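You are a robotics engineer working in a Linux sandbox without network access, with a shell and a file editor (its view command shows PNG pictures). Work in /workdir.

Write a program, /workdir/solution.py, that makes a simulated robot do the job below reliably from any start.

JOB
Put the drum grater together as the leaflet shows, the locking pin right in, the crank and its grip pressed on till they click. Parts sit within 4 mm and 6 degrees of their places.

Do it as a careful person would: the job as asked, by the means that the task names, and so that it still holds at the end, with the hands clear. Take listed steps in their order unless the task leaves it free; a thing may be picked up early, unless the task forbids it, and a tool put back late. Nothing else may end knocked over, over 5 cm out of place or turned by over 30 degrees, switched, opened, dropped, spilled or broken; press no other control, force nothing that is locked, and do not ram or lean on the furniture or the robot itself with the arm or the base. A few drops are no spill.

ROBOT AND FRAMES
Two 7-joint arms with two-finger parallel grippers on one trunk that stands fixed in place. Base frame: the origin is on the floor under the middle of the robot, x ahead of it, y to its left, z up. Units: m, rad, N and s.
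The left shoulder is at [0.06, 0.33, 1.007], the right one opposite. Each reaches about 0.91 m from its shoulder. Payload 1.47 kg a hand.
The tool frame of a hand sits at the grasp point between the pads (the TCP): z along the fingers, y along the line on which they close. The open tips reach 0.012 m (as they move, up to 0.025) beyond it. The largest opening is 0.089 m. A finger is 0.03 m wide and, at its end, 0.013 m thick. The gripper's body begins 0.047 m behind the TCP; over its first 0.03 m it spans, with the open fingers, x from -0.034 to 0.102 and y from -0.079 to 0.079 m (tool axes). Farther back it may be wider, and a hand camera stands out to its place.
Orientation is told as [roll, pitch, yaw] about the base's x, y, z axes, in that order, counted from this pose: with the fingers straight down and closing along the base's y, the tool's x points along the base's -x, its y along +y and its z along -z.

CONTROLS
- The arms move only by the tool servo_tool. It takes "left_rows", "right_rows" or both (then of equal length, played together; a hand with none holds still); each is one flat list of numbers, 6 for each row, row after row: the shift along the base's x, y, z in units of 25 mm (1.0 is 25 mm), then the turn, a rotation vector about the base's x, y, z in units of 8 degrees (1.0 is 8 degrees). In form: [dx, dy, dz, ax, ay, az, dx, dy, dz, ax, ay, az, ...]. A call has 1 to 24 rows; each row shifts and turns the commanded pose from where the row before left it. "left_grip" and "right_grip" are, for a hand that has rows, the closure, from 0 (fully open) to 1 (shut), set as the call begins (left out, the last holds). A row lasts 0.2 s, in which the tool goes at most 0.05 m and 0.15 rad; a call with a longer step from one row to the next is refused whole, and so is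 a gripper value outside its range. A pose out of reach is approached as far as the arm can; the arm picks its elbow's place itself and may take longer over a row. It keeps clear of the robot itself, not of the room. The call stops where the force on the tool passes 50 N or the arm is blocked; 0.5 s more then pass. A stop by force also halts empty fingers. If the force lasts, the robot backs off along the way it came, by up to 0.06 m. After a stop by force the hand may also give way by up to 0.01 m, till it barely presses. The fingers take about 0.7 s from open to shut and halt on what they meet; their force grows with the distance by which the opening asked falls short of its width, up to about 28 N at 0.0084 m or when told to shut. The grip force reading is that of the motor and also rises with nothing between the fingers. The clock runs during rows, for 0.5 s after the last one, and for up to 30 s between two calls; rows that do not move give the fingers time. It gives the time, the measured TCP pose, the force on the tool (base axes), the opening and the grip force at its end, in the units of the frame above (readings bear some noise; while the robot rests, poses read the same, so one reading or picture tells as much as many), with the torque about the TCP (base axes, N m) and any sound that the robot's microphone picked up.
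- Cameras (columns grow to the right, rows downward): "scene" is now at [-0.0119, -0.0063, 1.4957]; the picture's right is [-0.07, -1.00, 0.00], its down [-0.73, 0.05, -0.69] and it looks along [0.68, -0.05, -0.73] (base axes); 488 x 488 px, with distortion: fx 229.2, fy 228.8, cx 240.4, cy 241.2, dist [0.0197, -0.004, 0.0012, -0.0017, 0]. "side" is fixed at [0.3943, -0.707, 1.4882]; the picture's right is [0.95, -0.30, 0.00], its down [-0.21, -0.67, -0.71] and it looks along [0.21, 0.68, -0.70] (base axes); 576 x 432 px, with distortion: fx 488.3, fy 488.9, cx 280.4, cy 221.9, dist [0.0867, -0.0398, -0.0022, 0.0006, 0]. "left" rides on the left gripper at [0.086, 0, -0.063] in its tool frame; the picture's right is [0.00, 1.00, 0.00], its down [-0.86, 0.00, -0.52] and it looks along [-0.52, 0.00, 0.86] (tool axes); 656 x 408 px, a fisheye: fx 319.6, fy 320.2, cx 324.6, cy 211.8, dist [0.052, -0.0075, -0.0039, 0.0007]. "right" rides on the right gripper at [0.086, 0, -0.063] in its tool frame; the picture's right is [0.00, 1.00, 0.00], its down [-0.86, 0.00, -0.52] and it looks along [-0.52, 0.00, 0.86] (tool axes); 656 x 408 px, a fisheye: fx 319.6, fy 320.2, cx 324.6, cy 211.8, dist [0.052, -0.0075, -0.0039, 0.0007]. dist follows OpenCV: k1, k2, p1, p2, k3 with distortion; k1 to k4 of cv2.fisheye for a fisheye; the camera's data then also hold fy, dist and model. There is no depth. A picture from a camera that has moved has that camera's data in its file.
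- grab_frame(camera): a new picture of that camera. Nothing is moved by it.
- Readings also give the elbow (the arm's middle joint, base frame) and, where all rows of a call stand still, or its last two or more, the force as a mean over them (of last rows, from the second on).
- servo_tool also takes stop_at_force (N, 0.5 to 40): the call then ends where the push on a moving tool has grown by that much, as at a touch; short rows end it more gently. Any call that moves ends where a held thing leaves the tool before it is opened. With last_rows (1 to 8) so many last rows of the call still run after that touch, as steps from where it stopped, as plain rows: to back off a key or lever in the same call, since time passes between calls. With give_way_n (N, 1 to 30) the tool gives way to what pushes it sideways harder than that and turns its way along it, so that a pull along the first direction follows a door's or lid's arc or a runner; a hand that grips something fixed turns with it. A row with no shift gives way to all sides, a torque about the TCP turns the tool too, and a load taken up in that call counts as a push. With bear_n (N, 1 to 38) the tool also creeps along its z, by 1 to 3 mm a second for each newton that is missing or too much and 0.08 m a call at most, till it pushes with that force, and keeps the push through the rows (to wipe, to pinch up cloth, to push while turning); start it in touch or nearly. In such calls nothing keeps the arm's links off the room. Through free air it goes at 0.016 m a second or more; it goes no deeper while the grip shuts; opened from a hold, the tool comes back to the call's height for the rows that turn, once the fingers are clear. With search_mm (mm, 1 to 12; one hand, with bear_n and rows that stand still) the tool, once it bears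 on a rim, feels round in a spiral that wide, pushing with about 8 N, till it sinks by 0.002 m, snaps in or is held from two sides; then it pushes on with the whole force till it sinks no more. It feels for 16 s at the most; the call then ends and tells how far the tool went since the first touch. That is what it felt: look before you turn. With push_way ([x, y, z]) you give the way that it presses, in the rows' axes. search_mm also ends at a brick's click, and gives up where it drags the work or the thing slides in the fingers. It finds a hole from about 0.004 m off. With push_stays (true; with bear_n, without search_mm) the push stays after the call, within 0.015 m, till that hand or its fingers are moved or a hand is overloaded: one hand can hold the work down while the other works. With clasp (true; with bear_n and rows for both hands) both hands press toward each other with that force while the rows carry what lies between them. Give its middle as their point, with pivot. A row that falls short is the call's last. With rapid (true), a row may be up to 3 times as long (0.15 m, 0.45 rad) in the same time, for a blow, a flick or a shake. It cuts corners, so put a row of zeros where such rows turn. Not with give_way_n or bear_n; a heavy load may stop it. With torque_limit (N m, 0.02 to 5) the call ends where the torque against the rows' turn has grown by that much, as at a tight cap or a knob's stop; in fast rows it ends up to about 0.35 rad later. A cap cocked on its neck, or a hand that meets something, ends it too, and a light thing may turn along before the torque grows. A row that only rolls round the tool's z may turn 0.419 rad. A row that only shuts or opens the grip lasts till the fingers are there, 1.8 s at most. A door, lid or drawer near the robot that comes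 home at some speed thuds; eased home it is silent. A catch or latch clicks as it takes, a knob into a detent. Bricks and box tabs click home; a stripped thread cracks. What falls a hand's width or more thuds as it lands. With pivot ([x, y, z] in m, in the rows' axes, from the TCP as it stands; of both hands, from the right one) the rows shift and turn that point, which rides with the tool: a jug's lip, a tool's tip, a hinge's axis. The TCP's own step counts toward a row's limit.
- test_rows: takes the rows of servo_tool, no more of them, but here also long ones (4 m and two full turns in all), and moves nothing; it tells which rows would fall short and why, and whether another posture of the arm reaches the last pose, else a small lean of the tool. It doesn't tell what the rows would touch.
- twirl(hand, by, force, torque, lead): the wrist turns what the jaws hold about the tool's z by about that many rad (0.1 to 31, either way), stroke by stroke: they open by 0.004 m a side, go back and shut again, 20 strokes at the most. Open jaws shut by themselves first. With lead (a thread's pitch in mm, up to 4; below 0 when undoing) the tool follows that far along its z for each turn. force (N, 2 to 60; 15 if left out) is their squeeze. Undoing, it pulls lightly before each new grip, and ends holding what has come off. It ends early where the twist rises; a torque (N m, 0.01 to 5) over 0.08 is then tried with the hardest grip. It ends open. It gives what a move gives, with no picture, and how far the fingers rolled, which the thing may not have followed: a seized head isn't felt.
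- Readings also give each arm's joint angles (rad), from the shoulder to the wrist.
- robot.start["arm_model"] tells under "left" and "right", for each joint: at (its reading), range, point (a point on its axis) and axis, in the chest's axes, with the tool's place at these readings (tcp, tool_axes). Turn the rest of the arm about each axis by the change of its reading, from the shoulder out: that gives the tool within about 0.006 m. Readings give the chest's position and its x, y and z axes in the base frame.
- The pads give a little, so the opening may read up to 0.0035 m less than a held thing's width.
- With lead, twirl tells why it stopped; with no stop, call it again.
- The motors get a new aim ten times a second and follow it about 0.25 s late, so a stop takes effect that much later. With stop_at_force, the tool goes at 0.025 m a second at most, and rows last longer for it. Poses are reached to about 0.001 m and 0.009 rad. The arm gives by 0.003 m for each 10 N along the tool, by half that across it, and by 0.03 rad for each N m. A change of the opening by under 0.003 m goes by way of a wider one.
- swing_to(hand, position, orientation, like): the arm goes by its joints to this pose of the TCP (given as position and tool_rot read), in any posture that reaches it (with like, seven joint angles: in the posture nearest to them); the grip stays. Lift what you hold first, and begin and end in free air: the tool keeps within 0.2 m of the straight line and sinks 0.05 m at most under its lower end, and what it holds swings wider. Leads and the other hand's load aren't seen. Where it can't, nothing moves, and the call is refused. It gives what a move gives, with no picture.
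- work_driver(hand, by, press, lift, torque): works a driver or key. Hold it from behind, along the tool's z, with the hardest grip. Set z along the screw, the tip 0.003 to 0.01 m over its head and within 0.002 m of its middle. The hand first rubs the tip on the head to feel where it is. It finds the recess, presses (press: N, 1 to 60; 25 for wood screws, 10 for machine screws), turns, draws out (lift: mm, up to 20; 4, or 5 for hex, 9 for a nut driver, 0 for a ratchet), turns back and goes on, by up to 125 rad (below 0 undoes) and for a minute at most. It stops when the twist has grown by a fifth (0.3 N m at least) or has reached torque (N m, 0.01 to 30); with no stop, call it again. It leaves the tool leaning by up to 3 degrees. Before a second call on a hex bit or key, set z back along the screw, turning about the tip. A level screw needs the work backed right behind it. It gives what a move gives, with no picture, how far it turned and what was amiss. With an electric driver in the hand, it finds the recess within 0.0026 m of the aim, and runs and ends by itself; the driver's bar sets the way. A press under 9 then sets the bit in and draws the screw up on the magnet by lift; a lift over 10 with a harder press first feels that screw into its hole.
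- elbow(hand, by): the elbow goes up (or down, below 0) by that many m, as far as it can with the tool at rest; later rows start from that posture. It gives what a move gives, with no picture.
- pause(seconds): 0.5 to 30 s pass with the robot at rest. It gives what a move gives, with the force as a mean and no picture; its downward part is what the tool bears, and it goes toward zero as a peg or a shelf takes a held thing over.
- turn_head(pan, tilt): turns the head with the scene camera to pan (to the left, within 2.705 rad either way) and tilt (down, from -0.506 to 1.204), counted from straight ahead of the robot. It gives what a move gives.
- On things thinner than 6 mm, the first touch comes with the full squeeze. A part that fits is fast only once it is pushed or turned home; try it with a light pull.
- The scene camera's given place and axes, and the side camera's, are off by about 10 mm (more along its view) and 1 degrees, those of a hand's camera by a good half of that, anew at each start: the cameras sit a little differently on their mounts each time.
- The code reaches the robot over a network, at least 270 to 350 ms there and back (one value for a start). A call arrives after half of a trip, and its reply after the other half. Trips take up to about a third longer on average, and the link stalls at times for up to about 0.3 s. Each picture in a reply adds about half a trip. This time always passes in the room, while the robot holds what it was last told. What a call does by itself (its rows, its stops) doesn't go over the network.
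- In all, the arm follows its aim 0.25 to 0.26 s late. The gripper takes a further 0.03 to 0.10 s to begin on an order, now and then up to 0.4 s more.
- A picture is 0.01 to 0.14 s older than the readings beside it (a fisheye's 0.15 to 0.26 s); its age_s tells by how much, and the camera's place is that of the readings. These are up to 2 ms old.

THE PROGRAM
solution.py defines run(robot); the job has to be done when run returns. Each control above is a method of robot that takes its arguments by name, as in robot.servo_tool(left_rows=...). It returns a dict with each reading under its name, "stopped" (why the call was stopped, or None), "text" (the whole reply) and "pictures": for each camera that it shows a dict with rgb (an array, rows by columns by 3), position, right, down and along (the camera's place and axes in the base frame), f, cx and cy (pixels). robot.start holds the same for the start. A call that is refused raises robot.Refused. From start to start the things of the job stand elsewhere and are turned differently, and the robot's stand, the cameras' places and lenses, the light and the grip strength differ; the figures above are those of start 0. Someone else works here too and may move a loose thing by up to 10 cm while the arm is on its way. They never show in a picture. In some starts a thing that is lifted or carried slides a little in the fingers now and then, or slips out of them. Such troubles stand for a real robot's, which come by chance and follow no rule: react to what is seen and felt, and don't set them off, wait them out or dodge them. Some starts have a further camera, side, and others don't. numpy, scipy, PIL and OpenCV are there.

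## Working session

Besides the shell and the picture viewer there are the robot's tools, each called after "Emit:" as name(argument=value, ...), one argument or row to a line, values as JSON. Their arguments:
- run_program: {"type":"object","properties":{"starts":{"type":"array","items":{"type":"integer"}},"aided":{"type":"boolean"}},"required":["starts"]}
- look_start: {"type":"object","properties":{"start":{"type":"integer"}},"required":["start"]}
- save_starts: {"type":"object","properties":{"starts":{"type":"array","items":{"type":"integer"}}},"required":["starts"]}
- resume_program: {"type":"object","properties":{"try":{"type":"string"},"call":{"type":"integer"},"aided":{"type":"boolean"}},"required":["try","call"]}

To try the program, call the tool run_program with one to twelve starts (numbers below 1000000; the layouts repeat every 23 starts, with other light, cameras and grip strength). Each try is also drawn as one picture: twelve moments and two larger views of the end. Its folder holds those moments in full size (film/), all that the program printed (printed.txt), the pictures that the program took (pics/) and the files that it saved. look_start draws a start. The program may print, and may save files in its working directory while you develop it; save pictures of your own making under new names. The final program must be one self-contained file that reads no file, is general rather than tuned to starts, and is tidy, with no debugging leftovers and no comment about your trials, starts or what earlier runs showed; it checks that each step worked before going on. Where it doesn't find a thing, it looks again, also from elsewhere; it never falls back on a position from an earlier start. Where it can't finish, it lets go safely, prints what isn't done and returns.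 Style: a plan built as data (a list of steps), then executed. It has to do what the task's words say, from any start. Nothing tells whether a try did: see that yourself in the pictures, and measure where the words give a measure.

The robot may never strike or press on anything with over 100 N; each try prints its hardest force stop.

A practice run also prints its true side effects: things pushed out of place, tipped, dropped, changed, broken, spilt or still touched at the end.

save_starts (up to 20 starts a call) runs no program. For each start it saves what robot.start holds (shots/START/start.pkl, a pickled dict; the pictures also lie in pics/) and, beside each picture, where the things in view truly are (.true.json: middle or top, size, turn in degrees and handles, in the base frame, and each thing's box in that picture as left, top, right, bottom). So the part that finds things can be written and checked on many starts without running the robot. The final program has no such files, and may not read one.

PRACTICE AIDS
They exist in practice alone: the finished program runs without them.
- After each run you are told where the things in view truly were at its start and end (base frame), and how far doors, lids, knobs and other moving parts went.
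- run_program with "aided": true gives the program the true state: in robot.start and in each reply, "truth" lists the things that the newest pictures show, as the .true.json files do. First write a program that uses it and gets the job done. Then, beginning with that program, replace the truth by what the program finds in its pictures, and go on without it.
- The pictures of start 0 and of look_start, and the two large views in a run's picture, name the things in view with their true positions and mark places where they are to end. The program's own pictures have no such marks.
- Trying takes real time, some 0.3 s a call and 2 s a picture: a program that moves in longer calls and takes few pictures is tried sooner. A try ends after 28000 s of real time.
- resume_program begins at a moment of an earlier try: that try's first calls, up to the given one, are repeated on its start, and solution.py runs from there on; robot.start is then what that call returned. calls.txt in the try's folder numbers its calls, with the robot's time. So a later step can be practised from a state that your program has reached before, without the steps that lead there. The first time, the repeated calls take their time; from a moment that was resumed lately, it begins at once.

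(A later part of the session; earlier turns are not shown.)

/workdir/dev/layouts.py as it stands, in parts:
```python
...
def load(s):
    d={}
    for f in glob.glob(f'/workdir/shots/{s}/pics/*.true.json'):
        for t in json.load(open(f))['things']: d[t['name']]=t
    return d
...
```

Emit:
run_program(
  starts=[23,24,25,26,27,28,29,30,31,32,33,34],
  aided=true,
)

```text
start 23: the program ran to its end; ended at 15 s after 12 calls; force stops 0; side effects: none; picture: runs/019_start23/film.png
truly, at the start (base frame, m): grater foot middle [0.693, -0.039, 0.762], turned 167.0 degrees; catch tub middle [0.842, 0.344, 0.769], turned 4.0 degrees; grater column middle [0.527, -0.045, 0.788], turned 9.0 degrees; grater housing middle [0.872, 0.075, 0.8], turned 72.0 degrees; locking pin middle [0.621, 0.226, 0.752], turned -85.0 degrees; grater drum middle [0.691, 0.313, 0.767], turned 96.0 degrees; feed hopper middle [0.784, -0.294, 0.761], turned -68.0 degrees; food pusher middle [0.722, -0.416, 0.785], turned -79.0 degrees; grater crank middle [0.641, -0.292, 0.756], turned -13.0 degrees; crank grip middle [0.598, -0.381, 0.756], turned 76.0 degrees; crank tray middle [0.724, -0.35, 0.746], turned -103.0 degrees; drum tray middle [0.706, 0.309, 0.746], turned -85.0 degrees
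truly, at the end (base frame, m): grater foot middle [0.693, -0.039, 0.762], turned 167.0 degrees; catch tub middle [0.842, 0.344, 0.769], turned 4.0 degrees; grater column middle [0.527, -0.045, 0.788], turned 9.0 degrees; grater housing middle [0.872, 0.075, 0.8], turned 72.0 degrees; locking pin middle [0.621, 0.226, 0.752], turned -85.0 degrees; grater drum middle [0.691, 0.313, 0.767], turned 96.0 degrees; feed hopper middle [0.784, -0.294, 0.761], turned -68.0 degrees; food pusher middle [0.722, -0.416, 0.785], turned -79.0 degrees; grater crank middle [0.641, -0.292, 0.756], turned -13.0 degrees; crank grip middle [0.598, -0.381, 0.756], turned 76.0 degrees; drum tray middle [0.706, 0.309, 0.746], turned -85.0 degrees; crank tray middle [0.724, -0.35, 0.746], turned -103.0 degrees; processor work bowl middle [0.15, 0.71, 0.961], turned -90.0 degrees

start 24: the program ran to its end; ended at 17 s after 12 calls; force stops 0; side effects: none; picture: runs/019_start24/film.png
truly, at the start (base frame, m): grater foot middle [0.626, -0.083, 0.762], turned 85.0 degrees; catch tub middle [0.847, 0.262, 0.769], turned -2.0 degrees; grater column middle [0.649, 0.372, 0.788], turned -101.0 degrees; grater housing middle [0.854, -0.061, 0.8], turned -34.0 degrees; locking pin middle [0.658, 0.146, 0.752], turned -98.0 degrees; grater drum middle [0.745, 0.216, 0.767], turned 80.0 degrees; feed hopper middle [0.757, -0.359, 0.761], turned 83.0 degrees; food pusher middle [0.85, -0.359, 0.785], turned -21.0 degrees; grater crank middle [0.639, -0.409, 0.756], turned 5.0 degrees; crank grip middle [0.627, -0.508, 0.756], turned 96.0 degrees
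truly, at the end (base frame, m): grater foot middle [0.626, -0.083, 0.762], turned 85.0 degrees; catch tub middle [0.847, 0.262, 0.769], turned -2.0 degrees; grater column middle [0.649, 0.372, 0.788], turned -101.0 degrees; grater housing middle [0.854, -0.061, 0.8], turned -34.0 degrees; locking pin middle [0.658, 0.146, 0.752], turned -98.0 degrees; grater drum middle [0.745, 0.216, 0.767], turned 80.0 degrees; feed hopper middle [0.757, -0.359, 0.761], turned 83.0 degrees; food pusher middle [0.85, -0.359, 0.785], turned -21.0 degrees; grater crank middle [0.639, -0.409, 0.756], turned 5.0 degrees; crank grip middle [0.627, -0.508, 0.756], turned 96.0 degrees; processor work bowl middle [0.2, 0.61, 0.961], turned -90.0 degrees; crank tray middle [0.736, -0.438, 0.746], turned -85.0 degrees; drum tray middle [0.759, 0.209, 0.746], turned -97.0 degrees
None [1.5, 3.8] [0.274, -0.632, -0.476, 2.69, -0.696, 0.494, 0.586] [2.21, 0.761, -2.382, 2.672, 0.895, 0.578, -0.557]

start 25: the program ran to its end; ended at 16 s after 12 calls; force stops 0; side effects: none; picture: runs/019_start25/film.png
truly, at the start (base frame, m): grater foot middle [0.641, -0.062, 0.762], turned 74.0 degrees; catch tub middle [0.727, 0.29, 0.769], turned -176.0 degrees; grater column middle [0.583, 0.273, 0.792], turned -102.0 degrees; grater housing middle [0.818, -0.033, 0.8], turned -120.0 degrees; locking pin middle [0.553, 0.205, 0.752], turned -98.0 degrees; grater drum middle [0.641, 0.274, 0.767], turned 60.0 degrees; feed hopper middle [0.678, -0.276, 0.761], turned 174.0 degrees; food pusher middle [0.78, -0.418, 0.785], turned -11.0 degrees; grater crank middle [0.549, -0.333, 0.756], turned -1.0 degrees; crank grip middle [0.528, -0.43, 0.756], turned 90.0 degrees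; crank tray middle [0.643, -0.371, 0.746], turned -91.0 degrees; drum tray middle [0.655, 0.266, 0.746], turned -98.0 degrees
truly, at the end (base frame, m): grater foot middle [0.641, -0.062, 0.762], turned 74.0 degrees; catch tub middle [0.727, 0.29, 0.769], turned -176.0 degrees; grater column middle [0.583, 0.273, 0.792], turned -102.0 degrees; grater housing middle [0.818, -0.033, 0.8], turned -120.0 degrees; locking pin middle [0.553, 0.205, 0.752], turned -98.0 degrees; grater drum middle [0.641, 0.274, 0.767], turned 60.0 degrees; feed hopper middle [0.678, -0.276, 0.761], turned 174.0 degrees; food pusher middle [0.78, -0.418, 0.785], turned -11.0 degrees; grater crank middle [0.549, -0.333, 0.756], turned -1.0 degrees; crank grip middle [0.528, -0.43, 0.756], turned 90.0 degrees; crank tray middle [0.643, -0.371, 0.746], turned -91.0 degrees; drum tray middle [0.655, 0.266, 0.746], turned -98.0 degrees

start 26: the program ran to its end; ended at 16 s after 12 calls; force stops 0; side effects: none; picture: runs/019_start26/film.png
truly, at the start (base frame, m): grater foot middle [0.703, -0.081, 0.762], turned -37.0 degrees; catch tub middle [0.742, 0.234, 0.769], turned -51.0 degrees; grater column middle [0.488, 0.023, 0.788], turned -42.0 degrees; grater housing middle [0.767, -0.542, 0.8], turned 71.0 degrees; locking pin middle [0.548, 0.192, 0.752], turned -97.0 degrees; grater drum middle [0.634, 0.263, 0.767], turned 82.0 degrees; feed hopper middle [0.739, -0.293, 0.761], turned 129.0 degrees; food pusher middle [0.496, -0.148, 0.781], turned -70.0 degrees; grater crank middle [0.557, -0.362, 0.756], turned 6.0 degrees; crank grip middle [0.546, -0.461, 0.756], turned 95.0 degrees; drum tray middle [0.648, 0.255, 0.746], turned -97.0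 degrees
truly, at the end (base frame, m): grater foot middle [0.703, -0.081, 0.762], turned -37.0 degrees; catch tub middle [0.742, 0.234, 0.769], turned -51.0 degrees; grater column middle [0.488, 0.023, 0.788], turned -42.0 degrees; grater housing middle [0.767, -0.542, 0.8], turned 71.0 degrees; locking pin middle [0.548, 0.192, 0.752], turned -97.0 degrees; grater drum middle [0.634, 0.263, 0.767], turned 82.0 degrees; feed hopper middle [0.739, -0.293, 0.761], turned 129.0 degrees; food pusher middle [0.496, -0.148, 0.781], turned -70.0 degrees; grater crank middle [0.557, -0.362, 0.756], turned 6.0 degrees; crank grip middle [0.546, -0.461, 0.756], turned 95.0 degrees; crank tray middle [0.655, -0.389, 0.746], turned -84.0 degrees; drum tray middle [0.648, 0.255, 0.746], turned -97.0 degrees
None [3.3, 3.0] [0.773, 0.298, -0.96, 1.976, 0.614, 0.431, -0.489] [2.438, -0.204, -2.567, 1.99, -0.152, 0.374, 0.038]
None [2.8, 3.9] [0.34, -0.663, -0.541, 2.681, -0.754, 0.527, 0.618] [2.512, 0.637, -2.651, 2.71, 0.513, 0.433, -0.279]

start 27: the program ran to its end; ended at 16 s after 12 calls; force stops 0; side effects: none; picture: runs/019_start27/film.png
truly, at the start (base frame, m): grater foot middle [0.627, -0.129, 0.762], turned -83.0 degrees; catch tub middle [0.788, 0.0, 0.765], turned 154.0 degrees; grater column middle [0.491, 0.181, 0.792], turned 171.0 degrees; grater housing middle [0.784, -0.141, 0.8], turned 162.0 degrees; locking pin middle [0.54, 0.137, 0.752], turned -96.0 degrees; grater drum middle [0.625, 0.209, 0.767], turned 53.0 degrees; feed hopper middle [0.681, -0.407, 0.761], turned 173.0 degrees; food pusher middle [0.742, -0.507, 0.785], turned -10.0 degrees; grater crank middle [0.554, -0.363, 0.756], turned -5.0 degrees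; crank grip middle [0.525, -0.457, 0.756], turned 85.0 degrees; crank tray middle [0.645, -0.408, 0.746], turned -95.0 degrees; drum tray middle [0.639, 0.202, 0.746], turned -96.0 degrees
truly, at the end (base frame, m): grater foot middle [0.627, -0.129, 0.762], turned -83.0 degrees; catch tub middle [0.788, 0.0, 0.765], turned 154.0 degrees; grater column middle [0.491, 0.181, 0.792], turned 171.0 degrees; grater housing middle [0.784, -0.141, 0.8], turned 162.0 degrees; locking pin middle [0.54, 0.137, 0.752], turned -96.0 degrees; grater drum middle [0.625, 0.209, 0.767], turned 53.0 degrees; feed hopper middle [0.681, -0.407, 0.761], turned 173.0 degrees; food pusher middle [0.742, -0.507, 0.785], turned -10.0 degrees; grater crank middle [0.554, -0.363, 0.756], turned -5.0 degrees; crank grip middle [0.525, -0.457, 0.756], turned 85.0 degrees; crank tray middle [0.645, -0.408, 0.746], turned -95.0 degrees; drum tray middle [0.639, 0.202, 0.746], turned -96.0 degrees; processor work bowl middle [0.1, 0.61, 0.961], turned -90.0 degrees
None [4.5, 1.7] [0.485, 0.258, -0.257, 1.883, 0.4, 0.436, -0.49] [2.665, -0.316, -2.375, 1.901, -0.195, 0.417, -0.084]
None [3.1, 3.8] [0.148, -0.613, -0.349, 2.707, -0.559, 0.456, 0.494] [2.512, 0.634, -2.665, 2.716, 0.525, 0.426, -0.304]

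start 28: the program ran to its end; ended at 16 s after 12 calls; force stops 0; side effects: none; picture: runs/019_start28/film.png
truly, at the start (base frame, m): grater foot middle [0.53, -0.045, 0.762], turned 118.0 degrees; catch tub middle [0.689, 0.229, 0.769], turned -169.0 degrees; grater column middle [0.803, 0.206, 0.788], turned 162.0 degrees; grater housing middle [0.716, -0.174, 0.8], turned 73.0 degrees; locking pin middle [0.491, 0.146, 0.752], turned -89.0 degrees; grater drum middle [0.567, 0.228, 0.767], turned 90.0 degrees; feed hopper middle [0.664, -0.406, 0.761], turned 6.0 degrees; food pusher middle [0.503, -0.531, 0.781], turned -128.0 degrees; grater crank middle [0.521, -0.297, 0.756], turned 1.0 degrees; crank grip middle [0.503, -0.395, 0.756], turned 90.0 degrees; drum tray middle [0.582, 0.223, 0.746], turned -89.0 degrees; crank tray middle [0.616, -0.332, 0.746], turned -89.0 degrees
truly, at the end (base frame, m): grater foot middle [0.53, -0.045, 0.762], turned 118.0 degrees; catch tub middle [0.689, 0.229, 0.769], turned -169.0 degrees; grater column middle [0.803, 0.206, 0.788], turned 162.0 degrees; grater housing middle [0.716, -0.174, 0.8], turned 73.0 degrees; locking pin middle [0.491, 0.146, 0.752], turned -89.0 degrees; grater drum middle [0.567, 0.228, 0.767], turned 90.0 degrees; feed hopper middle [0.664, -0.406, 0.761], turned 6.0 degrees; food pusher middle [0.503, -0.531, 0.781], turned -128.0 degrees; grater crank middle [0.521, -0.297, 0.756], turned 1.0 degrees; crank grip middle [0.503, -0.395, 0.756], turned 90.0 degrees; crank tray middle [0.616, -0.332, 0.746], turned -89.0 degrees; drum tray middle [0.582, 0.223, 0.746], turned -89.0 degrees

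start 29: the program ran to its end; ended at 16 s after 12 calls; force stops 0; side effects: none; picture: runs/019_start29/film.png
truly, at the start (base frame, m): grater foot middle [0.562, 0.014, 0.762], turned -14.0 degrees; catch tub middle [0.731, 0.387, 0.769], turned 160.0 degrees; grater column middle [0.584, 0.158, 0.788], turned 142.0 degrees; grater housing middle [0.647, -0.316, 0.804], turned 132.0 degrees; locking pin middle [0.509, 0.273, 0.752], turned -93.0 degrees; grater drum middle [0.59, 0.35, 0.767], turned 87.0 degrees; feed hopper middle [0.588, -0.191, 0.761], turned -88.0 degrees; food pusher middle [0.522, -0.302, 0.785], turned -14.0 degrees; grater crank middle [0.492, -0.203, 0.756], turned 2.0 degrees; crank grip middle [0.475, -0.301, 0.756], turned 92.0 degrees; crank tray middle [0.587, -0.236, 0.746], turned -88.0 degrees; drum tray middle [0.605, 0.343, 0.746], turned -93.0 degrees
truly, at the end (base frame, m): grater foot middle [0.562, 0.014, 0.762], turned -14.0 degrees; catch tub middle [0.731, 0.387, 0.769], turned 160.0 degrees; grater column middle [0.584, 0.158, 0.788], turned 142.0 degrees; grater housing middle [0.647, -0.316, 0.804], turned 132.0 degrees; locking pin middle [0.509, 0.273, 0.752], turned -93.0 degrees; grater drum middle [0.59, 0.35, 0.767], turned 87.0 degrees; feed hopper middle [0.588, -0.191, 0.761], turned -88.0 degrees; food pusher middle [0.522, -0.302, 0.785], turned -14.0 degrees; grater crank middle [0.492, -0.203, 0.756], turned 2.0 degrees; crank grip middle [0.475, -0.301, 0.756], turned 92.0 degrees; drum tray middle [0.605, 0.343, 0.746], turned -93.0 degrees; crank tray middle [0.587, -0.236, 0.746], turned -88.0 degrees
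None [3.4, 0.8] [0.304, -0.653, -0.51, 2.698, -0.731, 0.503, 0.606] [2.506, 0.639, -2.656, 2.707, 0.515, 0.443, -0.286]

start 30: the program ran to its end; ended at 15 s after 12 calls; force stops 0; side effects: none; picture: runs/019_start30/film.png
truly, at the start (base frame, m): grater foot middle [0.553, -0.119, 0.762], turned 80.0 degrees; catch tub middle [0.514, 0.222, 0.769], turned -150.0 degrees; grater column middle [0.69, -0.132, 0.788], turned -81.0 degrees; grater housing middle [0.752, -0.43, 0.804], turned 6.0 degrees; locking pin middle [0.532, 0.139, 0.752], turned -90.0 degrees; grater drum middle [0.609, 0.22, 0.767], turned 80.0 degrees; feed hopper middle [0.792, -0.088, 0.757], turned 79.0 degrees; food pusher middle [0.612, -0.312, 0.785], turned -39.0 degrees; grater crank middle [0.607, -0.374, 0.756], turned -22.0 degrees; crank grip middle [0.551, -0.456, 0.756], turned 68.0 degrees; drum tray middle [0.624, 0.214, 0.746], turned -90.0 degrees; crank tray middle [0.68, -0.444, 0.746], turned -112.0 degrees
truly, at the end (base frame, m): grater foot middle [0.553, -0.119, 0.762], turned 80.0 degrees; catch tub middle [0.514, 0.222, 0.769], turned -150.0 degrees; grater column middle [0.69, -0.132, 0.788], turned -81.0 degrees; grater housing middle [0.752, -0.43, 0.804], turned 6.0 degrees; locking pin middle [0.532, 0.139, 0.752], turned -90.0 degrees; grater drum middle [0.609, 0.22, 0.767], turned 80.0 degrees; feed hopper middle [0.792, -0.088, 0.757], turned 79.0 degrees; food pusher middle [0.612, -0.312, 0.785], turned -39.0 degrees; grater crank middle [0.607, -0.374, 0.756], turned -22.0 degrees; crank grip middle [0.551, -0.456, 0.756], turned 68.0 degrees; crank tray middle [0.68, -0.444, 0.746], turned -112.0 degrees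; drum tray middle [0.624, 0.214, 0.746], turned -90.0 degrees; processor work bowl middle [0.1, 0.61, 0.961], turned -90.0 degrees

start 31: the program ran to its end; ended at 15 s after 12 calls; force stops 0; side effects: none; picture: runs/019_start31/film.png
truly, at the start (base frame, m): grater foot middle [0.744, -0.014, 0.762], turned -132.0 degrees; catch tub middle [0.691, 0.242, 0.769], turned -175.0 degrees; grater column middle [0.53, 0.128, 0.788], turned 163.0 degrees; grater housing middle [0.658, -0.435, 0.804], turned -82.0 degrees; locking pin middle [0.54, 0.217, 0.752], turned -89.0 degrees; grater drum middle [0.616, 0.299, 0.767], turned 88.0 degrees; feed hopper middle [0.753, -0.389, 0.761], turned 15.0 degrees; food pusher middle [0.585, -0.388, 0.785], turned -96.0 degrees; grater crank middle [0.547, -0.32, 0.756], turned 8.0 degrees; crank grip middle [0.54, -0.419, 0.756], turned 96.0 degrees; crank tray middle [0.646, -0.344, 0.746], turned -82.0 degrees; drum tray middle [0.631, 0.293, 0.746], turned -89.0 degrees
truly, at the end (base frame, m): grater foot middle [0.744, -0.014, 0.762], turned -132.0 degrees; catch tub middle [0.691, 0.242, 0.769], turned -175.0 degrees; grater column middle [0.53, 0.128, 0.788], turned 163.0 degrees; grater housing middle [0.658, -0.435, 0.804], turned -82.0 degrees; locking pin middle [0.54, 0.217, 0.752], turned -89.0 degrees; grater drum middle [0.616, 0.299, 0.767], turned 88.0 degrees; feed hopper middle [0.753, -0.389, 0.761], turned 15.0 degrees; food pusher middle [0.585, -0.388, 0.785], turned -96.0 degrees; grater crank middle [0.547, -0.32, 0.756], turned 8.0 degrees; crank grip middle [0.54, -0.419, 0.756], turned 96.0 degrees; crank tray middle [0.646, -0.344, 0.746], turned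 -82.0 degrees; drum tray middle [0.631, 0.293, 0.746], turned -89.0 degrees
None [3.2, 4.3] [0.571, 0.241, -0.747, 1.97, 0.464, 0.412, -0.405] [-0.703, 0.213, 0.583, 1.997, -0.19, 0.354, 0.079]

start 32: the program ran to its end; ended at 15 s after 12 calls; force stops 0; side effects: none; picture: runs/019_start32/film.png
truly, at the start (base frame, m): grater foot middle [0.609, -0.004, 0.762], turned -172.0 degrees; catch tub middle [0.761, 0.392, 0.769], turned -123.0 degrees; grater column middle [0.58, 0.116, 0.788], turned 21.0 degrees; grater housing middle [0.868, -0.002, 0.8], turned 84.0 degrees; locking pin middle [0.587, 0.239, 0.752], turned -89.0 degrees; grater drum middle [0.663, 0.321, 0.767], turned 89.0 degrees; feed hopper middle [0.799, -0.115, 0.757], turned 34.0 degrees; food pusher middle [0.659, -0.141, 0.781], turned -122.0 degrees; grater crank middle [0.602, -0.29, 0.756], turned -6.0 degrees; crank grip middle [0.57, -0.384, 0.756], turned 82.0 degrees; crank tray middle [0.691, -0.337, 0.746], turned -96.0 degrees; drum tray middle [0.678, 0.316, 0.746], turned -89.0 degrees
truly, at the end (base frame, m): grater foot middle [0.609, -0.004, 0.762], turned -172.0 degrees; catch tub middle [0.761, 0.392, 0.769], turned -123.0 degrees; grater column middle [0.58, 0.116, 0.788], turned 21.0 degrees; grater housing middle [0.868, -0.002, 0.8], turned 84.0 degrees; locking pin middle [0.587, 0.239, 0.752], turned -89.0 degrees; grater drum middle [0.663, 0.321, 0.767], turned 89.0 degrees; feed hopper middle [0.799, -0.115, 0.757], turned 34.0 degrees; food pusher middle [0.659, -0.141, 0.781], turned -122.0 degrees; grater crank middle [0.602, -0.29, 0.756], turned -6.0 degrees; crank grip middle [0.57, -0.384, 0.756], turned 82.0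 degrees; drum tray middle [0.678, 0.316, 0.746], turned -89.0 degrees; crank tray middle [0.691, -0.337, 0.746], turned -96.0 degrees; processor work bowl middle [0.15, 0.71, 0.961], turned -90.0 degrees

start 33: the program ran to its end; ended at 15 s after 12 calls; force stops 0; side effects: none; picture: runs/019_start33/film.png
truly, at the start (base frame, m): grater foot middle [0.608, -0.128, 0.762], turned 178.0 degrees; catch tub middle [0.779, 0.046, 0.765], turned 152.0 degrees; grater column middle [0.722, 0.177, 0.792], turned 97.0 degrees; grater housing middle [0.724, -0.423, 0.804], turned -32.0 degrees; locking pin middle [0.522, 0.127, 0.752], turned -83.0 degrees; grater drum middle [0.589, 0.216, 0.767], turned 113.0 degrees; feed hopper middle [0.569, -0.433, 0.761], turned -179.0 degrees; food pusher middle [0.585, -0.533, 0.781], turned -33.0 degrees; grater crank middle [0.511, -0.32, 0.756], turned 2.0 degrees; crank grip middle [0.495, -0.418, 0.756], turned 96.0 degrees; crank tray middle [0.607, -0.353, 0.746], turned -88.0 degrees; drum tray middle [0.605, 0.213, 0.746], turned -83.0 degrees
truly, at the end (base frame, m): grater foot middle [0.608, -0.128, 0.762], turned 178.0 degrees; catch tub middle [0.779, 0.046, 0.765], turned 152.0 degrees; grater column middle [0.722, 0.177, 0.792], turned 97.0 degrees; grater housing middle [0.724, -0.423, 0.804], turned -32.0 degrees; locking pin middle [0.522, 0.127, 0.752], turned -83.0 degrees; grater drum middle [0.589, 0.216, 0.767], turned 113.0 degrees; feed hopper middle [0.569, -0.433, 0.761], turned -179.0 degrees; food pusher middle [0.585, -0.533, 0.781], turned -33.0 degrees; grater crank middle [0.511, -0.32, 0.756], turned 2.0 degrees; crank grip middle [0.495, -0.418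, 0.756], turned 96.0 degrees; crank tray middle [0.607, -0.353, 0.746], turned -88.0 degrees; drum tray middle [0.605, 0.213, 0.746], turned -83.0 degrees

start 34: the program ran to its end; ended at 16 s after 12 calls; force stops 0; side effects: none; picture: runs/019_start34/film.png
truly, at the start (base frame, m): grater foot middle [0.5, -0.023, 0.762], turned -81.0 degrees; catch tub middle [0.677, 0.314, 0.769], turned -35.0 degrees; grater column middle [0.463, 0.363, 0.792], turned 161.0 degrees; grater housing middle [0.628, -0.358, 0.804], turned -145.0 degrees; locking pin middle [0.486, 0.187, 0.752], turned -97.0 degrees; grater drum middle [0.572, 0.258, 0.767], turned 3.0 degrees; feed hopper middle [0.703, -0.018, 0.757], turned -150.0 degrees; food pusher middle [0.667, -0.178, 0.781], turned 128.0 degrees; grater crank middle [0.5, -0.368, 0.756], turned -1.0 degrees; crank grip middle [0.477, -0.465, 0.756], turned 89.0 degrees; drum tray middle [0.587, 0.251, 0.746], turned -97.0 degrees; crank tray middle [0.593, -0.407, 0.746], turned -91.0 degrees
truly, at the end (base frame, m): grater foot middle [0.5, -0.023, 0.762], turned -81.0 degrees; catch tub middle [0.677, 0.314, 0.769], turned -35.0 degrees; grater column middle [0.463, 0.363, 0.792], turned 161.0 degrees; grater housing middle [0.628, -0.358, 0.804], turned -145.0 degrees; locking pin middle [0.486, 0.187, 0.752], turned -97.0 degrees; grater drum middle [0.572, 0.258, 0.767], turned 3.0 degrees; feed hopper middle [0.703, -0.018, 0.757], turned -150.0 degrees; food pusher middle [0.667, -0.178, 0.781], turned 128.0 degrees; grater crank middle [0.5, -0.368, 0.756], turned -1.0 degrees; crank grip middle [0.477, -0.465, 0.756], turned 89.0 degrees; crank tray middle [0.593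, -0.407, 0.746], turned -91.0 degrees; drum tray middle [0.587, 0.251, 0.746], turned -97.0 degrees
None [2.9, 3.2] [0.552, 0.241, -0.717, 1.972, 0.431, 0.403, -0.367] [1.082, 0.693, -1.457, 1.913, 1.178, 0.749, -0.791]
None [3.1, 2.9] [0.307, -0.653, -0.518, 2.69, -0.745, 0.508, 0.614] [1.934, 0.991, -2.231, 2.637, 1.166, 0.846, -0.747]
```

```bash
cd /workdir
python3 - <<'E'
import pickle,numpy as np,cv2
L=pickle.load(open('runs/019_start23/log.pkl','rb'))
ims=[l['pic']['rgb'] for l in L]
im=np.vstack([np.hstack([ims[i],ims[i+1]]) for i in range(0,10,2)])
cv2.imwrite('pics/a.png',im[:,:,::-1])
E
```

```text
(no output)
```

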